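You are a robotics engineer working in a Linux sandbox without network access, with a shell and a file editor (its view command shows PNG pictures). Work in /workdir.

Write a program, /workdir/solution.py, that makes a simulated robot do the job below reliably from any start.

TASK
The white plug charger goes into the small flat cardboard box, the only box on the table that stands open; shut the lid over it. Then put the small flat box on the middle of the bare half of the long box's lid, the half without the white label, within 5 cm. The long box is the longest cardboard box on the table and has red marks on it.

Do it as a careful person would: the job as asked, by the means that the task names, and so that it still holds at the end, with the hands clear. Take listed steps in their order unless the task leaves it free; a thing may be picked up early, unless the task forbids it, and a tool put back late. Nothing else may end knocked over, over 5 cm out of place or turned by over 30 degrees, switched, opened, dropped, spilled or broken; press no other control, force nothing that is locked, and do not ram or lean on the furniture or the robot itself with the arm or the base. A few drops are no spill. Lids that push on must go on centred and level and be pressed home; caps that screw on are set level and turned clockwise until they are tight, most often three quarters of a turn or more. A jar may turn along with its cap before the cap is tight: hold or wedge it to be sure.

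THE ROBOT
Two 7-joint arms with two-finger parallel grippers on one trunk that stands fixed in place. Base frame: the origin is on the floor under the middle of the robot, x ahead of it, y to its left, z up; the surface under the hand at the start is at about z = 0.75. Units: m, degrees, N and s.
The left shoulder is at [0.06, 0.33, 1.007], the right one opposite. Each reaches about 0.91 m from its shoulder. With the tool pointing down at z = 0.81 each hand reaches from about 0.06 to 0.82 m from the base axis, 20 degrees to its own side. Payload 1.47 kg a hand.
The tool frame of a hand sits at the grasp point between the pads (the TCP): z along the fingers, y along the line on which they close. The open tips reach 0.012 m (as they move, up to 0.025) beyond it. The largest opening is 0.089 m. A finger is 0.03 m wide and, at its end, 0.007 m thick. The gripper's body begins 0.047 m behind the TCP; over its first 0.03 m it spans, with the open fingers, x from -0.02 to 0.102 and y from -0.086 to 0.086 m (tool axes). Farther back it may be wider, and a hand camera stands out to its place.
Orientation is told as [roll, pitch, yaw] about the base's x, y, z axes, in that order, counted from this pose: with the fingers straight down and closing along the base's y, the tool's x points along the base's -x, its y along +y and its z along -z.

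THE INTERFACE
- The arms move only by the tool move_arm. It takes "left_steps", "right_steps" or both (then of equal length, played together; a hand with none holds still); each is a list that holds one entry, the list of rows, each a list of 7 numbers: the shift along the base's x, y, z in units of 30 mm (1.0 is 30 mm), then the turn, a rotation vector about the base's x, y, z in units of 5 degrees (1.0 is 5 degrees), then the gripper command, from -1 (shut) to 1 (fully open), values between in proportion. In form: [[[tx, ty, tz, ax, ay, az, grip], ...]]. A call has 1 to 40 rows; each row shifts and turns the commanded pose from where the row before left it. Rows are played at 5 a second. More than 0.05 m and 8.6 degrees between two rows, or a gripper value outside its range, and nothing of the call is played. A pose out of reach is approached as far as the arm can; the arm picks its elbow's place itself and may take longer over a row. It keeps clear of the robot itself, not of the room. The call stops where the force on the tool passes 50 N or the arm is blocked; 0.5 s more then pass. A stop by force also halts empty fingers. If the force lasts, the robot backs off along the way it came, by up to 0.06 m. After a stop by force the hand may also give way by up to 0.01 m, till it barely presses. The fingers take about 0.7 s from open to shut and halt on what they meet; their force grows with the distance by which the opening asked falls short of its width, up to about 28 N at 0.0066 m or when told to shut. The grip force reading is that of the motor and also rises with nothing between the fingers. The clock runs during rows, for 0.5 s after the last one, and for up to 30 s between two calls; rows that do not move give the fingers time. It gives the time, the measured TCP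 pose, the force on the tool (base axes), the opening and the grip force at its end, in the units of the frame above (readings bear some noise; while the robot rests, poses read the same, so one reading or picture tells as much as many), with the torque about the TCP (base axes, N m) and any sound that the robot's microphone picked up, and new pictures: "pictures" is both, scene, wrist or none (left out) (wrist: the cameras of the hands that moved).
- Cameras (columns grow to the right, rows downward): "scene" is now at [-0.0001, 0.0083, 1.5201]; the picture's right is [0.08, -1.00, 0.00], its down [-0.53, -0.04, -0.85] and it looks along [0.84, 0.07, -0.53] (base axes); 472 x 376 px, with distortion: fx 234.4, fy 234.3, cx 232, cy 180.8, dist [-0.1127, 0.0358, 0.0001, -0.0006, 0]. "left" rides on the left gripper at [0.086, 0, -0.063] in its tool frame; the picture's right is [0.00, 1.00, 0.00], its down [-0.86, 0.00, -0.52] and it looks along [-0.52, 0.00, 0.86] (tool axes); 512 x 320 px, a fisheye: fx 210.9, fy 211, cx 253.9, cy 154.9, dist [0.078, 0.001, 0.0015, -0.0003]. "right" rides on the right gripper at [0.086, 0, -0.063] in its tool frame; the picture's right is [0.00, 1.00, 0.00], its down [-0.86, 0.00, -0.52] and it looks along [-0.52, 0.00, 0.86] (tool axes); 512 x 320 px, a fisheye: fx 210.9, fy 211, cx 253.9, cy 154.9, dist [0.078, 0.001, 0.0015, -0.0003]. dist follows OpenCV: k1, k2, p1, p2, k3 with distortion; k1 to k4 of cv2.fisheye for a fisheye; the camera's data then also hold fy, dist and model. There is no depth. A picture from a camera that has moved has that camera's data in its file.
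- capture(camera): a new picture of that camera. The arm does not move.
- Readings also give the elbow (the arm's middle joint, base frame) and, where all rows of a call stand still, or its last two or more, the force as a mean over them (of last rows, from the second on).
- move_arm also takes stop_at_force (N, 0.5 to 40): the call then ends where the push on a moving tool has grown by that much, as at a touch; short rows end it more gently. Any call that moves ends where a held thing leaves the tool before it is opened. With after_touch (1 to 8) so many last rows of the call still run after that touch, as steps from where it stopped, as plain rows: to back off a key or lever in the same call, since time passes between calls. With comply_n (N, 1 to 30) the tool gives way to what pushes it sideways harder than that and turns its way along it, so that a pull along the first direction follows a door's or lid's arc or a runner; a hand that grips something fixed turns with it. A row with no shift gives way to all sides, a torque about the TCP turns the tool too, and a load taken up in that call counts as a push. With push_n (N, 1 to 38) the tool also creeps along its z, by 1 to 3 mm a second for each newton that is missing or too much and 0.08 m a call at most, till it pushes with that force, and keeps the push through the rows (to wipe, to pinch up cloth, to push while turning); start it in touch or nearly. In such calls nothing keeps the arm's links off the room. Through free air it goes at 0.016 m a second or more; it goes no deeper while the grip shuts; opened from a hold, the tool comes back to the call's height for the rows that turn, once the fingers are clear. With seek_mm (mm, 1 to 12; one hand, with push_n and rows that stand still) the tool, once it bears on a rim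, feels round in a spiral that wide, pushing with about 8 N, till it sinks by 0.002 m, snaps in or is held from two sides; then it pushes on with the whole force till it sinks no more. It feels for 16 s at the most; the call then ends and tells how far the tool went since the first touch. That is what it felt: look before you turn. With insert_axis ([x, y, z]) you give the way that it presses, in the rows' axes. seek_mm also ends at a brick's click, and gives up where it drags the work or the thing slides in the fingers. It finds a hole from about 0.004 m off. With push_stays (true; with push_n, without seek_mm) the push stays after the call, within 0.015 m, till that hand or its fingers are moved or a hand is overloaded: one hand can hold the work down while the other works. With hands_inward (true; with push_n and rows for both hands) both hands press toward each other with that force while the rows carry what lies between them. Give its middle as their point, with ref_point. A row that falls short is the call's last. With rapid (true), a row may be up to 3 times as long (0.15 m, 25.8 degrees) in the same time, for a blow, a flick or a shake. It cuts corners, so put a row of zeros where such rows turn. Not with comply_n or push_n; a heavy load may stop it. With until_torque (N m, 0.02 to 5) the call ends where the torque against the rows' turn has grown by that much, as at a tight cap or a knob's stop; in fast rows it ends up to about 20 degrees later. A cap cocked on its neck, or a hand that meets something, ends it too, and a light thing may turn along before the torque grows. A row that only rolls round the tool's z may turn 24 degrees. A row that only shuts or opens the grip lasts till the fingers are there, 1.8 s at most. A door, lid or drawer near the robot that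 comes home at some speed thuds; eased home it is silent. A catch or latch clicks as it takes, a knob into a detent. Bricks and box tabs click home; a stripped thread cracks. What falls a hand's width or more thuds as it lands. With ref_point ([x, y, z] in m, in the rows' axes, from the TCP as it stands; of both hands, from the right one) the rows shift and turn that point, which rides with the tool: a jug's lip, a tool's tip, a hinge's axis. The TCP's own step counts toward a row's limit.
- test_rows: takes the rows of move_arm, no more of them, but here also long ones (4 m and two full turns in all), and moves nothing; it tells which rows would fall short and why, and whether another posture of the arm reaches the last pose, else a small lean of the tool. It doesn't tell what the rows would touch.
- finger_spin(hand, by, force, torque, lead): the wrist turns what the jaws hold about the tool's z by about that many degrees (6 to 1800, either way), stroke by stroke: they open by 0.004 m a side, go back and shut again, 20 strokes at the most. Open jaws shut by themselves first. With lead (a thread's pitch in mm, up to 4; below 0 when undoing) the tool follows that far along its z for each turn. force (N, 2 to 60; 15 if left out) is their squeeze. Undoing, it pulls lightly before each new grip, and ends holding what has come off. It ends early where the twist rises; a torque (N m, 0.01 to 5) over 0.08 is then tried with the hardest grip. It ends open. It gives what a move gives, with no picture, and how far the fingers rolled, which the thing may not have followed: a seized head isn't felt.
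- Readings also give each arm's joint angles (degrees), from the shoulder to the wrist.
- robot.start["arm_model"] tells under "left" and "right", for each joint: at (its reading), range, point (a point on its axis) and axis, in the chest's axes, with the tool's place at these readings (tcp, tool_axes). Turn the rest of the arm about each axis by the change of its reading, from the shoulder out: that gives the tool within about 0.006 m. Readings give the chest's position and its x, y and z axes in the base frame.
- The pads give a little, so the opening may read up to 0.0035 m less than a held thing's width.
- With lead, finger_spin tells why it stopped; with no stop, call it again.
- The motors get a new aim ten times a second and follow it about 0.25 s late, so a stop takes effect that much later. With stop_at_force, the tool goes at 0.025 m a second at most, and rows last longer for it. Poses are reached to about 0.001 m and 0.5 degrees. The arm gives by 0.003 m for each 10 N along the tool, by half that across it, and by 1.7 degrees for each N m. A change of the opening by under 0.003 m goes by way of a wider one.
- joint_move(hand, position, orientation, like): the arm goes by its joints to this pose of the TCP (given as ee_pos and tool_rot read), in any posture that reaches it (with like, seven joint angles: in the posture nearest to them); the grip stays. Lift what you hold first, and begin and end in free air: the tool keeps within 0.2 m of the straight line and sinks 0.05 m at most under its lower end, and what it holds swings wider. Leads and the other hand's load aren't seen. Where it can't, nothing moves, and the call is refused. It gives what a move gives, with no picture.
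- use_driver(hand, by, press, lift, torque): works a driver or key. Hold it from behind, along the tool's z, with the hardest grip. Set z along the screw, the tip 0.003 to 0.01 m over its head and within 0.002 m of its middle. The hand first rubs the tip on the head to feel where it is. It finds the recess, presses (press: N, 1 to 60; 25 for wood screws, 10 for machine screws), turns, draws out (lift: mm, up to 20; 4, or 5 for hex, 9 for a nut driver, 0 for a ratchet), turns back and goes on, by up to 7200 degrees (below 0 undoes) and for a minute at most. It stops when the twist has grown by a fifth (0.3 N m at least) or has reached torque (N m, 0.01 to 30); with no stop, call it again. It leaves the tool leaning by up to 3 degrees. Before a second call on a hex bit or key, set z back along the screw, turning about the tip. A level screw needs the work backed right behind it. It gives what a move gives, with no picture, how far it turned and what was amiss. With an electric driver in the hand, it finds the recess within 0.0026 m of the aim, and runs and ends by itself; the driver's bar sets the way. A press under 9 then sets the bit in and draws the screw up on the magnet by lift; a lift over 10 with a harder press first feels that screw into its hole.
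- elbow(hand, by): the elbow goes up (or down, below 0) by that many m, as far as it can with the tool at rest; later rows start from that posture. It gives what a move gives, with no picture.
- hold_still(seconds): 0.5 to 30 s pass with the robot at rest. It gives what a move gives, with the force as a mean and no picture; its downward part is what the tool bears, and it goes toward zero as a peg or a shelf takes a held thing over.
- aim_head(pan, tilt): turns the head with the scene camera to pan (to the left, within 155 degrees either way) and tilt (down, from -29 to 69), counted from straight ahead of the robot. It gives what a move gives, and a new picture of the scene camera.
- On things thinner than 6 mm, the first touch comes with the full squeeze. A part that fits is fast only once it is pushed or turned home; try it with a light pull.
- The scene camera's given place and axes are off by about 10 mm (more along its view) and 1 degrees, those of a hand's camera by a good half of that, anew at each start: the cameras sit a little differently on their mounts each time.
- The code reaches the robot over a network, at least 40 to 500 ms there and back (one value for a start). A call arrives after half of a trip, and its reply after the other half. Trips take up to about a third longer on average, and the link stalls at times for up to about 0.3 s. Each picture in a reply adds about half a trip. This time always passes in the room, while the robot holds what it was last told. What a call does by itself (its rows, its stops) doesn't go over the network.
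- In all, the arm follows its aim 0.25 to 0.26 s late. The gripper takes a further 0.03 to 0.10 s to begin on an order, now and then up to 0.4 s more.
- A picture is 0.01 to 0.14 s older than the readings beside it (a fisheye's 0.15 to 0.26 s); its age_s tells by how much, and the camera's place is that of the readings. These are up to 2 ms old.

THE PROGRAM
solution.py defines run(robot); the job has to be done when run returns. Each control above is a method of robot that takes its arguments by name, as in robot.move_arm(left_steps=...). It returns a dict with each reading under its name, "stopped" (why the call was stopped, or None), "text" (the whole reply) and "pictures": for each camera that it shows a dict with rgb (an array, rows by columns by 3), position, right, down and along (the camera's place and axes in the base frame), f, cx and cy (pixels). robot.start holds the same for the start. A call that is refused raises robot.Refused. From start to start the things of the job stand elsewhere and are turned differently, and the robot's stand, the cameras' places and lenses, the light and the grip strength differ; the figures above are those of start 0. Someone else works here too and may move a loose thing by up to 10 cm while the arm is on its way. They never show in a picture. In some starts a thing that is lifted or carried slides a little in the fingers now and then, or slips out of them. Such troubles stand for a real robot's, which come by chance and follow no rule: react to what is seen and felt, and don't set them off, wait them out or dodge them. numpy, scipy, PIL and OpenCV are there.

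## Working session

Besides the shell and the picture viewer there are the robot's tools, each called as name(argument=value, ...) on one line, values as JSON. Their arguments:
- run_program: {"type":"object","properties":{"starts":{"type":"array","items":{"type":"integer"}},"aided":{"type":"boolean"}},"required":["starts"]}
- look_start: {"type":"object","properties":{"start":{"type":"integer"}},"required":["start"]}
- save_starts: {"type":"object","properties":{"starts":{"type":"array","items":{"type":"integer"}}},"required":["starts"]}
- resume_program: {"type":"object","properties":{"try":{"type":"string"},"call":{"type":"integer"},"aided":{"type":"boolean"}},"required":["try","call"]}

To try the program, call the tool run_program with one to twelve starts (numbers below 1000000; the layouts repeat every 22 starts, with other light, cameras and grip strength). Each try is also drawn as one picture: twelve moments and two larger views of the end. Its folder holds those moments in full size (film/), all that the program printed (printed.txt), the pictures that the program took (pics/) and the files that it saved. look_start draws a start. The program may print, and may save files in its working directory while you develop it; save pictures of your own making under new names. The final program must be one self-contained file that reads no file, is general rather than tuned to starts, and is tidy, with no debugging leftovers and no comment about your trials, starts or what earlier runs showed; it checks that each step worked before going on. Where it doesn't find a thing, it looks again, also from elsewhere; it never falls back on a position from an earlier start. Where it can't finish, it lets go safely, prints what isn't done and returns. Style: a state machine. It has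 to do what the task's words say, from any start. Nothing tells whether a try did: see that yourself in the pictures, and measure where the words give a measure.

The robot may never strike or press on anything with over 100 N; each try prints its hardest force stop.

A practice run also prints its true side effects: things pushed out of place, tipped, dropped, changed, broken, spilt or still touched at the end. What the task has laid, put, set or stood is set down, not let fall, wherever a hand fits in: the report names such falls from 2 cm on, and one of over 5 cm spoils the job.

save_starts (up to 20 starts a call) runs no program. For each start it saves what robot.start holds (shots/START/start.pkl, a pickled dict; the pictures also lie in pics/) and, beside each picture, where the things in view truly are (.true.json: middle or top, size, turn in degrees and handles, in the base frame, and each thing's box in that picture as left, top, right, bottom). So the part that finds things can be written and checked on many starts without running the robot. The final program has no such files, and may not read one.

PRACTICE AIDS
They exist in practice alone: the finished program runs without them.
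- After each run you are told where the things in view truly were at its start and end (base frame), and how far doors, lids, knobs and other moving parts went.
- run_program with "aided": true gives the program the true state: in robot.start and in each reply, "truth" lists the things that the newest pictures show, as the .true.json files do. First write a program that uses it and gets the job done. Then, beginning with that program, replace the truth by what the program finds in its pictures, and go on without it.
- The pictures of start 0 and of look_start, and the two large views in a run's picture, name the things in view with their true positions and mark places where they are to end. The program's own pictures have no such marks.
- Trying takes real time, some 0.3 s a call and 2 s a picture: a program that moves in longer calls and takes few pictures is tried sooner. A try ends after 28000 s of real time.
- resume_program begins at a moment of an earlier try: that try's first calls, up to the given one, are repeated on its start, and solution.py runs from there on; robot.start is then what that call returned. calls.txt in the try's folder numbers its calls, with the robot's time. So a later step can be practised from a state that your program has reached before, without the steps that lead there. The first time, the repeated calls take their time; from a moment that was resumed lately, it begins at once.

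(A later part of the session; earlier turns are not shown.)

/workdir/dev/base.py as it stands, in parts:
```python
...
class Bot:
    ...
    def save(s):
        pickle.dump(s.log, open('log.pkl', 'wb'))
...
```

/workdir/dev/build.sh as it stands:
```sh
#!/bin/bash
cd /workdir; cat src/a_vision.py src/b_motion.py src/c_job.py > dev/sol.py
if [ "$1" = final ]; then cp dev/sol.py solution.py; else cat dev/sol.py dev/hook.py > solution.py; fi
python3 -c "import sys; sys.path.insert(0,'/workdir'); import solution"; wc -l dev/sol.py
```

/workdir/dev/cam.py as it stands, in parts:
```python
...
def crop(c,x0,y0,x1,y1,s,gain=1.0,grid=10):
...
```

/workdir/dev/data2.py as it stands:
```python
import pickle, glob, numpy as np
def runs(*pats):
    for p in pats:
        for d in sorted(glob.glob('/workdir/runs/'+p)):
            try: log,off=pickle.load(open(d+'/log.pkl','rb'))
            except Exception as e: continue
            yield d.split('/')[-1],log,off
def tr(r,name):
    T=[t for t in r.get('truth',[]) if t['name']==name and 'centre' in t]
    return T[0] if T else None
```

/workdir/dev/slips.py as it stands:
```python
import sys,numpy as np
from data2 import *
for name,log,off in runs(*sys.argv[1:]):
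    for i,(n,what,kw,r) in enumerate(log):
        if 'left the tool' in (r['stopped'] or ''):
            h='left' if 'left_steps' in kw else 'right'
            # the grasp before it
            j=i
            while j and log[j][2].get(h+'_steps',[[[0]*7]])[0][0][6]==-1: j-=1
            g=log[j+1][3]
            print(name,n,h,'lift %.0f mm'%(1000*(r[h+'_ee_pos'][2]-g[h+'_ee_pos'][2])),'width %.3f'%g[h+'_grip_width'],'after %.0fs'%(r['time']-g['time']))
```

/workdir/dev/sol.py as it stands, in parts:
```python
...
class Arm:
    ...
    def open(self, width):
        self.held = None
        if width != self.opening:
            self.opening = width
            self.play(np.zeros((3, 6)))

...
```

run_program(starts=[242,254,264,276], aided=true)

```text
start 242: the program ran to its end; ended at 226 s after 96 calls; force stops 0; side effects: none; picture: runs/035_start242/film.png
truly, at the start (base frame, m): plug charger middle [0.839, -0.347, 0.762], turned 135.0 degrees; small flat box lid middle [0.687, -0.092, 0.828], turned to 95.0 degrees (shut 0.0, open 170.0); small flat box middle [0.729, -0.095, 0.767], turned 85.0 degrees; bare front half of the long box lid top [0.881, 0.163, 0.831], turned -95.0 degrees; free end of the full spare tape roll middle [0.424, 0.539, 0.984], turned to 0.0 degrees (shut -10.0, open 178.0)
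truly, at the end (base frame, m): small flat box top [0.886, 0.161, 0.834], turned -6.0 degrees; small flat box lid middle [0.886, 0.158, 0.865], turned to 0.1 degrees (shut 0.0, open 170.0); small flat box middle [0.886, 0.161, 0.848], turned -6.0 degrees; bare front half of the long box lid top [0.881, 0.163, 0.831], turned -95.0 degrees; free end of the full spare tape roll middle [0.424, 0.539, 0.984], turned to 0.0 degrees (shut -10.0, open 178.0); full spare tape roll middle [0.41, 0.6, 0.984], turned -90.0 degrees; twelve volt two amp adapter box middle [0.2, 0.61, 0.984], turned -87.0 degrees
truly, parts that move: small flat box lid turns from 0 (shut) to 170 (open) degrees: 95 at the start, -0 to 95 on the way, 0.1 at the end; free end of the full spare tape roll turns from -10 (shut) to 178 (open) degrees: 0 at the start, 0 to 0 on the way, 0 at the end; twelve volt two amp adapter box lid turns from 0 (shut) to 170 (open) degrees: -0 at the start, -0 to -0 on the way, -0 at the end; gashed adapter box lid turns from 0 (shut) to 170 (open) degrees: -0 at the start, -0 to -0 on the way, -0 at the end; flat adapter box lid turns from 0 (shut) to 170 (open) degrees: -0 at the start, -0 to -0 on the way, -0 at the end; long box lid turns from 0 (shut) to 170 (open) degrees: -0 at the start, -0 to -0 on the way, -0 at the end; free end of the packing tape roll turns from -10 (shut) to 178 (open) degrees: 0 at the start, 0 to 0 on the way, 0 at the end; small carton back long flap turns from 0 (shut) to 170 (open) degrees: 0 at the start, 0 to 0 on the way, 0 at the end
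The job is done.

start 254: the program ran to its end; ended at 286 s after 122 calls; force stops 0; side effects: none; picture: runs/035_start254/film.png
truly, at the start (base frame, m): plug charger middle [0.641, -0.105, 0.762], turned 67.0 degrees; small flat box lid middle [0.547, -0.261, 0.828], turned to 95.0 degrees (shut 0.0, open 170.0); small flat box middle [0.59, -0.26, 0.767], turned 92.0 degrees; bare front half of the long box lid top [0.881, 0.163, 0.831], turned -95.0 degrees; free end of the packing tape roll middle [0.625, -0.441, 0.774], turned to 0.0 degrees (shut -10.0, open 178.0)
truly, at the end (base frame, m): small flat box top [0.88, 0.164, 0.834], turned -4.0 degrees; small flat box lid middle [0.88, 0.161, 0.865], turned to -0.0 degrees (shut 0.0, open 170.0); small flat box middle [0.88, 0.164, 0.848], turned -4.0 degrees; bare front half of the long box lid top [0.881, 0.163, 0.831], turned -95.0 degrees; free end of the full spare tape roll middle [0.424, 0.539, 0.984], turned to 0.0 degrees (shut -10.0, open 178.0); full spare tape roll middle [0.41, 0.6, 0.984], turned -90.0 degrees; twelve volt two amp adapter box lid middle [0.2, 0.614, 1.008], turned to -0.0 degrees (shut 0.0, open 170.0); twelve volt two amp adapter box middle [0.2, 0.61, 0.984], turned -87.0 degrees; free end of the packing tape roll middle [0.625, -0.441, 0.774], turned to 0.0 degrees (shut -10.0, open 178.0); packing tape roll middle [0.644, -0.5, 0.774], turned -90.0 degrees
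truly, parts that move: small flat box lid turns from 0 (shut) to 170 (open) degrees: 95 at the start, -0 to 95.3 on the way, -0 at the end; free end of the packing tape roll turns from -10 (shut) to 178 (open) degrees: 0 at the start, 0 to 0 on the way, 0 at the end; free end of the full spare tape roll turns from -10 (shut) to 178 (open) degrees: 0 at the start, 0 to 0 on the way, 0 at the end; twelve volt two amp adapter box lid turns from 0 (shut) to 170 (open) degrees: -0 at the start, -0 to -0 on the way, -0 at the end; gashed adapter box lid turns from 0 (shut) to 170 (open) degrees: -0 at the start, -0 to -0 on the way, -0 at the end; flat adapter box lid turns from 0 (shut) to 170 (open) degrees: -0 at the start, -0 to -0 on the way, -0 at the end; long box lid turns from 0 (shut) to 170 (open) degrees: -0 at the start, -0 to -0 on the way, -0 at the end; small carton left end flap turns from 0 (shut) to 170 (open) degrees: 0 at the start, 0 to 0 on the way, 0 at the end
PACK: the charger has moved
The job is done.

start 264: the program ran to its end; ended at 343 s after 155 calls; force stops 0; side effects: none; picture: runs/035_start264/film.png
truly, at the start (base frame, m): plug charger middle [0.839, -0.347, 0.762], turned 135.0 degrees; small flat box lid middle [0.687, -0.092, 0.828], turned to 95.0 degrees (shut 0.0, open 170.0); small flat box middle [0.729, -0.095, 0.767], turned 85.0 degrees; bare front half of the long box lid top [0.881, 0.163, 0.831], turned -95.0 degrees; free end of the full spare tape roll middle [0.424, 0.539, 0.984], turned to 0.0 degrees (shut -10.0, open 178.0)
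truly, at the end (base frame, m): small flat box top [0.887, 0.161, 0.834], turned -5.0 degrees; small flat box lid middle [0.887, 0.157, 0.865], turned to 0.1 degrees (shut 0.0, open 170.0); small flat box middle [0.887, 0.161, 0.848], turned -5.0 degrees; bare front half of the long box lid top [0.882, 0.163, 0.831], turned -95.0 degrees; free end of the full spare tape roll middle [0.424, 0.539, 0.984], turned to 0.0 degrees (shut -10.0, open 178.0); full spare tape roll middle [0.41, 0.6, 0.984], turned -90.0 degrees; twelve volt two amp adapter box lid middle [0.2, 0.614, 1.008], turned to -0.0 degrees (shut 0.0, open 170.0); twelve volt two amp adapter box middle [0.2, 0.61, 0.984], turned -87.0 degrees
truly, parts that move: small flat box lid turns from 0 (shut) to 170 (open) degrees: 95 at the start, -0 to 95.3 on the way, 0.1 at the end; free end of the full spare tape roll turns from -10 (shut) to 178 (open) degrees: 0 at the start, 0 to 0 on the way, 0 at the end; twelve volt two amp adapter box lid turns from 0 (shut) to 170 (open) degrees: -0 at the start, -0 to -0 on the way, -0 at the end; gashed adapter box lid turns from 0 (shut) to 170 (open) degrees: -0 at the start, -0 to -0 on the way, -0 at the end; flat adapter box lid turns from 0 (shut) to 170 (open) degrees: -0 at the start, -0 to -0 on the way, -0 at the end; long box lid turns from 0 (shut) to 170 (open) degrees: -0 at the start, -0 to -0 on the way, -0 at the end; free end of the packing tape roll turns from -10 (shut) to 178 (open) degrees: 0 at the start, 0 to 0 on the way, 0 at the end; small carton left end flap turns from 0 (shut) to 170 (open) degrees: 0 at the start, 0 to 0 on the way, 0 at the end
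MOVE_BOX: the small box has moved
The job is done.

start 276: the program ran to its end; ended at 294 s after 128 calls; force stops 0; side effects: none; picture: runs/035_start276/film.png
truly, at the start (base frame, m): plug charger middle [0.641, -0.105, 0.762], turned 67.0 degrees; small flat box top [0.59, -0.26, 0.753], turned 92.0 degrees; small flat box lid middle [0.547, -0.261, 0.828], turned to 95.0 degrees (shut 0.0, open 170.0); small flat box middle [0.59, -0.26, 0.767], turned 92.0 degrees; bare front half of the long box lid top [0.881, 0.163, 0.831], turned -95.0 degrees; free end of the packing tape roll middle [0.625, -0.441, 0.774], turned to 0.0 degrees (shut -10.0, open 178.0); free end of the full spare tape roll middle [0.424, 0.539, 0.984], turned to 0.0 degrees (shut -10.0, open 178.0)
truly, at the end (base frame, m): small flat box top [0.886, 0.163, 0.834], turned -4.0 degrees; small flat box lid middle [0.886, 0.159, 0.865], turned to 0.0 degrees (shut 0.0, open 170.0); small flat box middle [0.886, 0.163, 0.848], turned -4.0 degrees; bare front half of the long box lid top [0.881, 0.163, 0.831], turned -95.0 degrees; free end of the full spare tape roll middle [0.424, 0.539, 0.984], turned to 0.0 degrees (shut -10.0, open 178.0); full spare tape roll middle [0.41, 0.6, 0.984], turned -90.0 degrees; twelve volt two amp adapter box lid middle [0.2, 0.614, 1.008], turned to -0.0 degrees (shut 0.0, open 170.0); twelve volt two amp adapter box middle [0.2, 0.61, 0.984], turned -87.0 degrees; free end of the packing tape roll middle [0.625, -0.441, 0.774], turned to 0.0 degrees (shut -10.0, open 178.0); packing tape roll middle [0.644, -0.5, 0.774], turned -90.0 degrees
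truly, parts that move: small flat box lid turns from 0 (shut) to 170 (open) degrees: 95 at the start, -0 to 95.2 on the way, 0 at the end; free end of the packing tape roll turns from -10 (shut) to 178 (open) degrees: 0 at the start, 0 to 0 on the way, 0 at the end; free end of the full spare tape roll turns from -10 (shut) to 178 (open) degrees: 0 at the start, 0 to 0 on the way, 0 at the end; twelve volt two amp adapter box lid turns from 0 (shut) to 170 (open) degrees: -0 at the start, -0 to -0 on the way, -0 at the end; gashed adapter box lid turns from 0 (shut) to 170 (open) degrees: -0 at the start, -0 to -0 on the way, -0 at the end; flat adapter box lid turns from 0 (shut) to 170 (open) degrees: -0 at the start, -0 to -0 on the way, -0 at the end; long box lid turns from 0 (shut) to 170 (open) degrees: -0 at the start, -0 to -0 on the way, -0 at the end; small carton left end flap turns from 0 (shut) to 170 (open) degrees: 0 at the start, 0 to 0 on the way, 0 at the end
STACK: what the left hand held has slipped out
The job is done.
```

```bash
cd /workdir/dev && cat > packed2.py <<'E'
"""montage from the saved pictures alone: the hand picture that best shows a white patch in the box, and the last one"""
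import sys,glob,json,numpy as np
from PIL import Image, ImageDraw
tiles=[]
for d in sorted(sum((glob.glob('/workdir/runs/'+p) for p in sys.argv[1:]),[])):
    pics=[p for p in sorted(glob.glob(d+'/pics/*.png')) if 'scene' not in p]
    def score(p):
        a=np.array(Image.open(p).convert('RGB')).astype(float)[120:200,215:295]
        g=a.mean(-1); dark=g<0.45*np.percentile(g,95)
        white=(g>0.75*np.percentile(g,95))&(a[...,2]>0.85*a[...,0])
        return min(dark.mean(),4*white.mean())
    best=max(pics[-13:-6],key=score)
    for p in (best,pics[-1]):
        im=Image.open(p).convert('RGB').crop((106,0,406,260)); ImageDraw.Draw(im).text((2,2),d.split('/')[-1]+' '+p.split('/')[-1],fill=(255,255,0)); tiles.append(np.array(im))
while len(tiles)%6: tiles.append(tiles[0]*0)
Image.fromarray(np.vstack([np.hstack(tiles[i:i+6]) for i in range(0,len(tiles),6)])).save('/tmp/packed.png')
E
python3 packed2.py '033*'; for d in ../runs/035_*; do echo $d; grep -E "^   plan|->" $d/trace.txt | cut -c1-150; done
```

```text
../runs/035_start242
SURVEY -> FIND_BOX call 4 t 9 cpu 0.1
FIND_BOX -> FIND_CHARGER call 6 t 16 cpu 7.3
FIND_CHARGER -> PACK call 8 t 27 cpu 3.8
   plan 288 2.0s None
   plan 192 0.4s ('right', ((180, 35, 0.056999999999999995), np.float64(0.008), [0.84, -0.35, 0.75, 134.91, 0.0]), [17.0, 40.0, -12.0, 72.0, -26.0, 50
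PACK -> MOVE_BOX call 8 t 27 cpu 2.5
   plan 360 0.5s ('right', ((0, 25, 0.024), np.float64(0.008), [0.62, 0.06, 0.75, 0.0, 94.19]), [2.0, 54.0, 9.0, 42.0, 18.0, 79.0, -81.0])
MOVE_BOX -> FIND_BOX call 27 t 68 cpu 1.3
FIND_BOX -> FIND_CHARGER call 28 t 70 cpu 0.2
FIND_CHARGER -> PACK call 31 t 75 cpu 0.3
   plan 288 1.4s ('right', ((180, 35, 0.056999999999999995), np.float64(0.008), [0.62, 0.06, 0.75, 269.3, 0.0]), [39.0, 50.0, -49.0, 73.0, 10.0, 47.0,
PACK -> FIND_BOX call 54 t 124 cpu 2.5
FIND_BOX -> SHUT call 55 t 125 cpu 0.2
   plan 36 0.5s ('left', (270, 0), [22.0, 24.0, -5.0, 83.0, 2.0, 73.0, -74.0])
SHUT -> FIND_BOX call 70 t 166 cpu 1.1
FIND_BOX -> FIND_STAND call 71 t 167 cpu 0.3
FIND_STAND -> STACK call 74 t 176 cpu 7.0
   plan 960 0.9s ('left', ((0, 38, 0.089), np.float64(0.008), [0.88, 0.16, 0.83, -5.19, 0.0]), [71.0, 3.0, -41.0, 127.0, -46.0, 23.0, 70.0])
STACK -> CHECK call 94 t 222 cpu 2.3
CHECK -> DONE call 96 t 225 cpu 0.1
../runs/035_start254
SURVEY -> FIND_BOX call 4 t 8 cpu 0.1
FIND_BOX -> FIND_CHARGER call 6 t 16 cpu 2.8
FIND_CHARGER -> PACK call 8 t 21 cpu 4.1
   plan 288 2.2s None
   plan 192 0.8s ('right', ((0, 35, 0.056999999999999995), np.float64(0.008), [0.64, -0.1, 0.75, 66.54, 0.0]), [-1.0, 9.0, 9.0, 115.0, 42.0, 45.0, -87
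PACK -> MOVE_BOX call 8 t 21 cpu 3.0
   plan 480 10.2s ('right', ((0, 10, 0.024), np.float64(0.008), [0.5, -0.08, 0.75, 0.0, 95.36]), [-8.0, 20.0, 5.0, 92.0, 9.0, 69.0, -98.0])
MOVE_BOX -> FIND_BOX call 36 t 95 cpu 11.0
FIND_BOX -> FIND_CHARGER call 37 t 96 cpu 0.2
FIND_CHARGER -> PACK call 40 t 101 cpu 0.4
   plan 288 1.3s ('right', ((0, 35, 0.056999999999999995), np.float64(0.008), [0.5, -0.08, 0.75, 90.18, 0.0]), [-2.0, 9.0, 9.0, 115.0, 42.0, 46.0, -88
SURVEY -> FIND_BOX call 52 t 126 cpu 0.1
FIND_BOX -> FIND_CHARGER call 54 t 131 cpu 2.3
FIND_CHARGER -> PACK call 56 t 136 cpu 4.3
   plan 288 1.1s ('right', ((0, 35, 0.056999999999999995), np.float64(0.008), [0.5, -0.08, 0.75, 89.96, 0.0]), [6.0, 9.0, 9.0, 116.0, 42.0, 38.0, -78.
PACK -> FIND_BOX call 80 t 185 cpu 2.2
FIND_BOX -> SHUT call 81 t 186 cpu 0.3
   plan 36 0.8s ('right', (90, 0), [36.0, 16.0, 2.0, 94.0, -0.0, 70.0, -53.0])
SHUT -> FIND_BOX call 96 t 222 cpu 1.1
FIND_BOX -> FIND_STAND call 97 t 224 cpu 0.2
FIND_STAND -> STACK call 100 t 234 cpu 8.0
   plan 960 1.4s ('left', ((0, 38, 0.089), np.float64(0.008), [0.88, 0.16, 0.83, -4.37, 0.0]), [102.0, 8.0, -47.0, 121.0, -42.0, 40.0, 87.0])
STACK -> CHECK call 120 t 282 cpu 2.8
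CHECK -> DONE call 122 t 286 cpu 0.1
../runs/035_start264
SURVEY -> FIND_BOX call 4 t 9 cpu 0.1
FIND_BOX -> FIND_CHARGER call 6 t 16 cpu 2.8
FIND_CHARGER -> PACK call 8 t 20 cpu 4.1
   plan 288 2.2s None
   plan 192 0.5s ('right', ((180, 35, 0.056999999999999995), np.float64(0.008), [0.84, -0.34, 0.75, 134.96, 0.0]), [17.0, 40.0, -12.0, 72.0, -27.0, 50
PACK -> MOVE_BOX call 8 t 20 cpu 2.7
   plan 360 4.2s ('right', ((0, 25, 0.024), np.float64(0.008), [0.62, 0.06, 0.75, 0.0, 93.84]), [2.0, 53.0, 9.0, 43.0, 18.0, 79.0, -81.0])
SURVEY -> FIND_BOX call 29 t 72 cpu 0.1
FIND_BOX -> FIND_CHARGER call 32 t 79 cpu 1.9
FIND_CHARGER -> PACK call 34 t 83 cpu 3.5
   plan 288 1.5s None
   plan 192 0.4s ('right', ((180, 35, 0.056999999999999995), np.float64(0.008), [0.84, -0.34, 0.75, 134.57, 0.0]), [17.0, 40.0, -12.0, 71.0, -27.0, 51
PACK -> MOVE_BOX call 34 t 83 cpu 1.9
   plan 480 2.4s None
   plan 120 1.9s ('left', ((180, 40, 0.024), np.float64(0.008), [0.62, 0.06, 0.75, 101.68, 93.97]), [12.0, 47.0, -2.0, 60.0, 44.0, 63.0, -85.0])
MOVE_BOX -> FIND_BOX call 62 t 139 cpu 5.5
FIND_BOX -> FIND_CHARGER call 63 t 140 cpu 0.3
FIND_CHARGER -> PACK call 66 t 147 cpu 0.4
   plan 288 2.0s None
   plan 192 0.7s ('right', ((180, 35, 0.056999999999999995), np.float64(0.008), [0.84, -0.34, 0.75, 134.37, 0.0]), [17.0, 41.0, -12.0, 71.0, -27.0, 51
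PACK -> MOVE_BOX call 66 t 147 cpu 2.7
   plan 1536 1.4s ('right', ((0, 10, 0.024), np.float64(0.008), [0.62, 0.06, 0.75, 0.0, 95.28]), [23.0, 49.0, 5.0, 47.0, 6.0, 81.0, -76.0])
MOVE_BOX -> FIND_BOX call 85 t 189 cpu 2.2
FIND_BOX -> FIND_CHARGER call 86 t 190 cpu 0.2
FIND_CHARGER -> PACK call 89 t 196 cpu 0.4
   plan 288 0.8s ('right', ((180, 35, 0.056999999999999995), np.float64(0.008), [0.62, 0.06, 0.75, 269.27, 0.0]), [40.0, 50.0, -49.0, 72.0, 10.0, 48.0
PACK -> FIND_BOX call 112 t 241 cpu 1.8
FIND_BOX -> SHUT call 113 t 242 cpu 0.3
   plan 36 0.4s ('left', (270, 0), [22.0, 24.0, -5.0, 84.0, 2.0, 73.0, -74.0])
SHUT -> FIND_BOX call 129 t 282 cpu 0.8
FIND_BOX -> FIND_STAND call 130 t 283 cpu 0.3
FIND_STAND -> STACK call 133 t 294 cpu 10.5
   plan 960 1.8s ('left', ((0, 38, 0.089), np.float64(0.008), [0.89, 0.16, 0.83, -4.6, 0.0]), [72.0, 3.0, -40.0, 127.0, -46.0, 24.0, 70.0])
STACK -> CHECK call 153 t 340 cpu 3.5
CHECK -> DONE call 155 t 343 cpu 0.1
../runs/035_start276
SURVEY -> FIND_BOX call 3 t 8 cpu 0.1
FIND_BOX -> FIND_CHARGER call 5 t 13 cpu 7.0
FIND_CHARGER -> PACK call 7 t 22 cpu 4.2
   plan 288 2.7s None
   plan 192 0.9s ('right', ((0, 35, 0.056999999999999995), np.float64(0.008), [0.64, -0.1, 0.75, 67.48, 0.0]), [-2.0, 10.0, 9.0, 114.0, 42.0, 46.0, -8
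PACK -> MOVE_BOX call 7 t 22 cpu 3.6
   plan 480 9.2s ('right', ((0, 10, 0.024), np.float64(0.008), [0.5, -0.08, 0.75, 0.0, 94.92]), [-7.0, 21.0, 5.0, 91.0, 9.0, 69.0, -98.0])
MOVE_BOX -> FIND_BOX call 35 t 93 cpu 10.1
FIND_BOX -> FIND_CHARGER call 36 t 94 cpu 0.2
FIND_CHARGER -> PACK call 39 t 99 cpu 0.3
   plan 288 1.1s ('right', ((0, 35, 0.056999999999999995), np.float64(0.008), [0.5, -0.08, 0.75, 89.81, 0.0]), [-2.0, 9.0, 9.0, 115.0, 42.0, 46.0, -88
PACK -> FIND_BOX call 61 t 139 cpu 2.1
FIND_BOX -> SHUT call 62 t 140 cpu 0.3
   plan 36 0.6s ('right', (90, 0), [36.0, 17.0, 2.0, 94.0, -0.0, 70.0, -52.0])
SHUT -> FIND_BOX call 77 t 175 cpu 0.9
FIND_BOX -> FIND_STAND call 78 t 176 cpu 0.2
FIND_STAND -> STACK call 81 t 186 cpu 6.9
   plan 960 1.1s ('left', ((0, 38, 0.089), np.float64(0.008), [0.88, 0.16, 0.83, -3.5, 0.0]), [102.0, 8.0, -47.0, 121.0, -43.0, 39.0, 87.0])
SURVEY -> FIND_BOX call 99 t 224 cpu 0.1
FIND_BOX -> FIND_STAND call 102 t 232 cpu 2.6
FIND_STAND -> STACK call 106 t 245 cpu 9.6
   plan 960 2.0s ('left', ((0, 38, 0.089), np.float64(0.008), [0.88, 0.16, 0.83, -3.49, 0.0]), [50.0, 12.0, -36.0, 122.0, -11.0, 11.0, 25.0])
STACK -> CHECK call 126 t 290 cpu 5.1
CHECK -> DONE call 128 t 294 cpu 0.5
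```

View /tmp/packed.png

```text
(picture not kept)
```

```bash
cd /workdir/dev && python3 - <<'E'
import glob,numpy as np
from PIL import Image, ImageDraw
rows=[]
for s in (220,225,226):
    pics=[p for p in sorted(glob.glob(f'/workdir/runs/033_start{s}/pics/*.png')) if 'scene' not in p]
    t=[]
    for p in pics[-11:-5]:
        im=Image.open(p).convert('RGB').crop((106,0,406,260)); ImageDraw.Draw(im).text((2,2),f'{s} '+p.split('/')[-1],fill=(255,255,0)); t.append(np.array(im))
    rows.append(np.hstack(t))
Image.fromarray(np.vstack(rows)).save('/tmp/m.png')
E
OMP_NUM_THREADS=1 python3 carries.py '035*'; OMP_NUM_THREADS=1 python3 slips.py '035*'; sed -n '/FIND_STAND -> STACK call 81/,$p' ../runs/035_start276/trace.txt | cut -c1-170
```

```text
035_start242 B12s/20cm[9 @4-8s 10-20cm] C23s/59cm B18s/48cm
035_start254 B13s/21cm[5 @9-10s 20-20cm] C19s/44cm B20s/66cm[8 @0-1s 0-1cm]
035_start264 B10s/15cm[4 @1-3s 1-7cm] B14s/8cm C20s/58cm[10 @1-5s 1-21cm] B18s/48cm
035_start276 B13s/21cm C18s/42cm B9s/44cm[8 @1-4s 1-17cm][X98 @7-9s 34-44cm] B16s/33cm
035_start276 94 left lift 106 mm width 0.082 after 9s
FIND_STAND -> STACK call 81 t 186 cpu 6.9
   plan 960 1.1s ('left', ((0, 38, 0.089), np.float64(0.008), [0.88, 0.16, 0.83, -3.5, 0.0]), [102.0, 8.0, -47.0, 121.0, -43.0, 39.0, 87.0])
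   see 83 small box [ 0.502 -0.076  0.717 -0.014] err -0.7 2.7 0.7 sh 0.83
   see 85 small box [ 0.502 -0.077  0.788 -0.014] err -0.7 2.0 0.8 sh 0.69
   see 87 small box [ 0.502 -0.077  0.991 -0.014] err -1.1 1.6 1.0 sh 0.70
   grasp 90 0.0819 28.3
   call 94 move_arm stopped in row 8 (left hand): the held thing left the tool; the commanded pose is now the measured one 
STACK: what the left hand held has slipped out
SURVEY -> FIND_BOX call 99 t 224 cpu 0.1
   see 102 small box [ 0.727  0.172 -2.086 -0.121] err -0.4 -1.1 -0.1 sh 0.92
FIND_BOX -> FIND_STAND call 102 t 232 cpu 2.6
   see 106 long box [  0.948   0.159 356.513   0.   ] err 2.3 2.4 1.5 sh 0.89
FIND_STAND -> STACK call 106 t 245 cpu 9.6
   plan 960 2.0s ('left', ((0, 38, 0.089), np.float64(0.008), [0.88, 0.16, 0.83, -3.49, 0.0]), [50.0, 12.0, -36.0, 122.0, -11.0, 11.0, 25.0])
   see 108 small box [ 0.727  0.177 -1.38  -0.121] err -0.3 3.7 0.6 sh 0.85
   see 110 small box [ 0.726  0.176 -1.113 -0.121] err -0.6 2.5 0.9 sh 0.70
   see 112 small box [ 0.726  0.175 -1.243 -0.121] err -1.0 1.7 0.8 sh 0.76
   grasp 115 0.082 27.5
   call 123 move_arm stopped in row 14 (left hand): FORCE 
   touch 123 0.0004970633965853954 [-0.2  0.1  0.7]
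STACK -> CHECK call 126 t 290 cpu 5.1
   stray 0.0018027756377321368
CHECK -> DONE call 128 t 294 cpu 0.5
The job is done.
```

View /tmp/m.png

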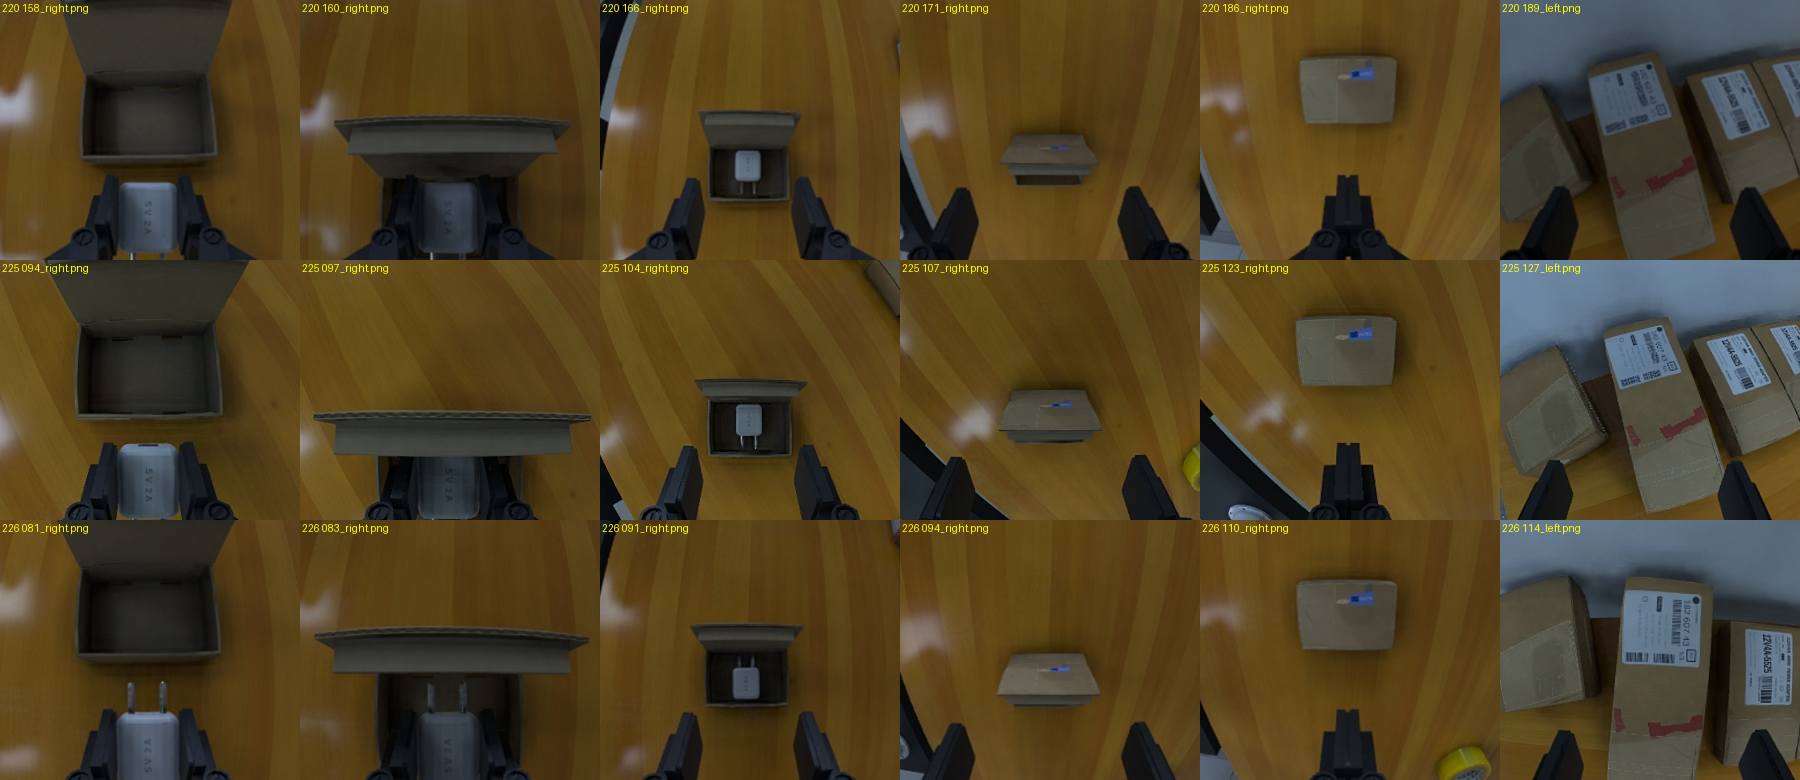

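```bash
cd /workdir && dev/build.sh final && awk 'length>120' solution.py; grep -cE "pickle|truth|trace" solution.py; md5sum solution.py; cp solution.py dev/final_036.py; tail -5 solution.py
```

```text
1284 dev/sol.py
0
4fd9148111edce8ef39503552de18880  solution.py
    return carries(BOX, box, targets, shut_box_grasps(shortfall - short), lead=0.16, rise=0.042, ways=ways)


def run(robot):
    Job(robot).run()
```

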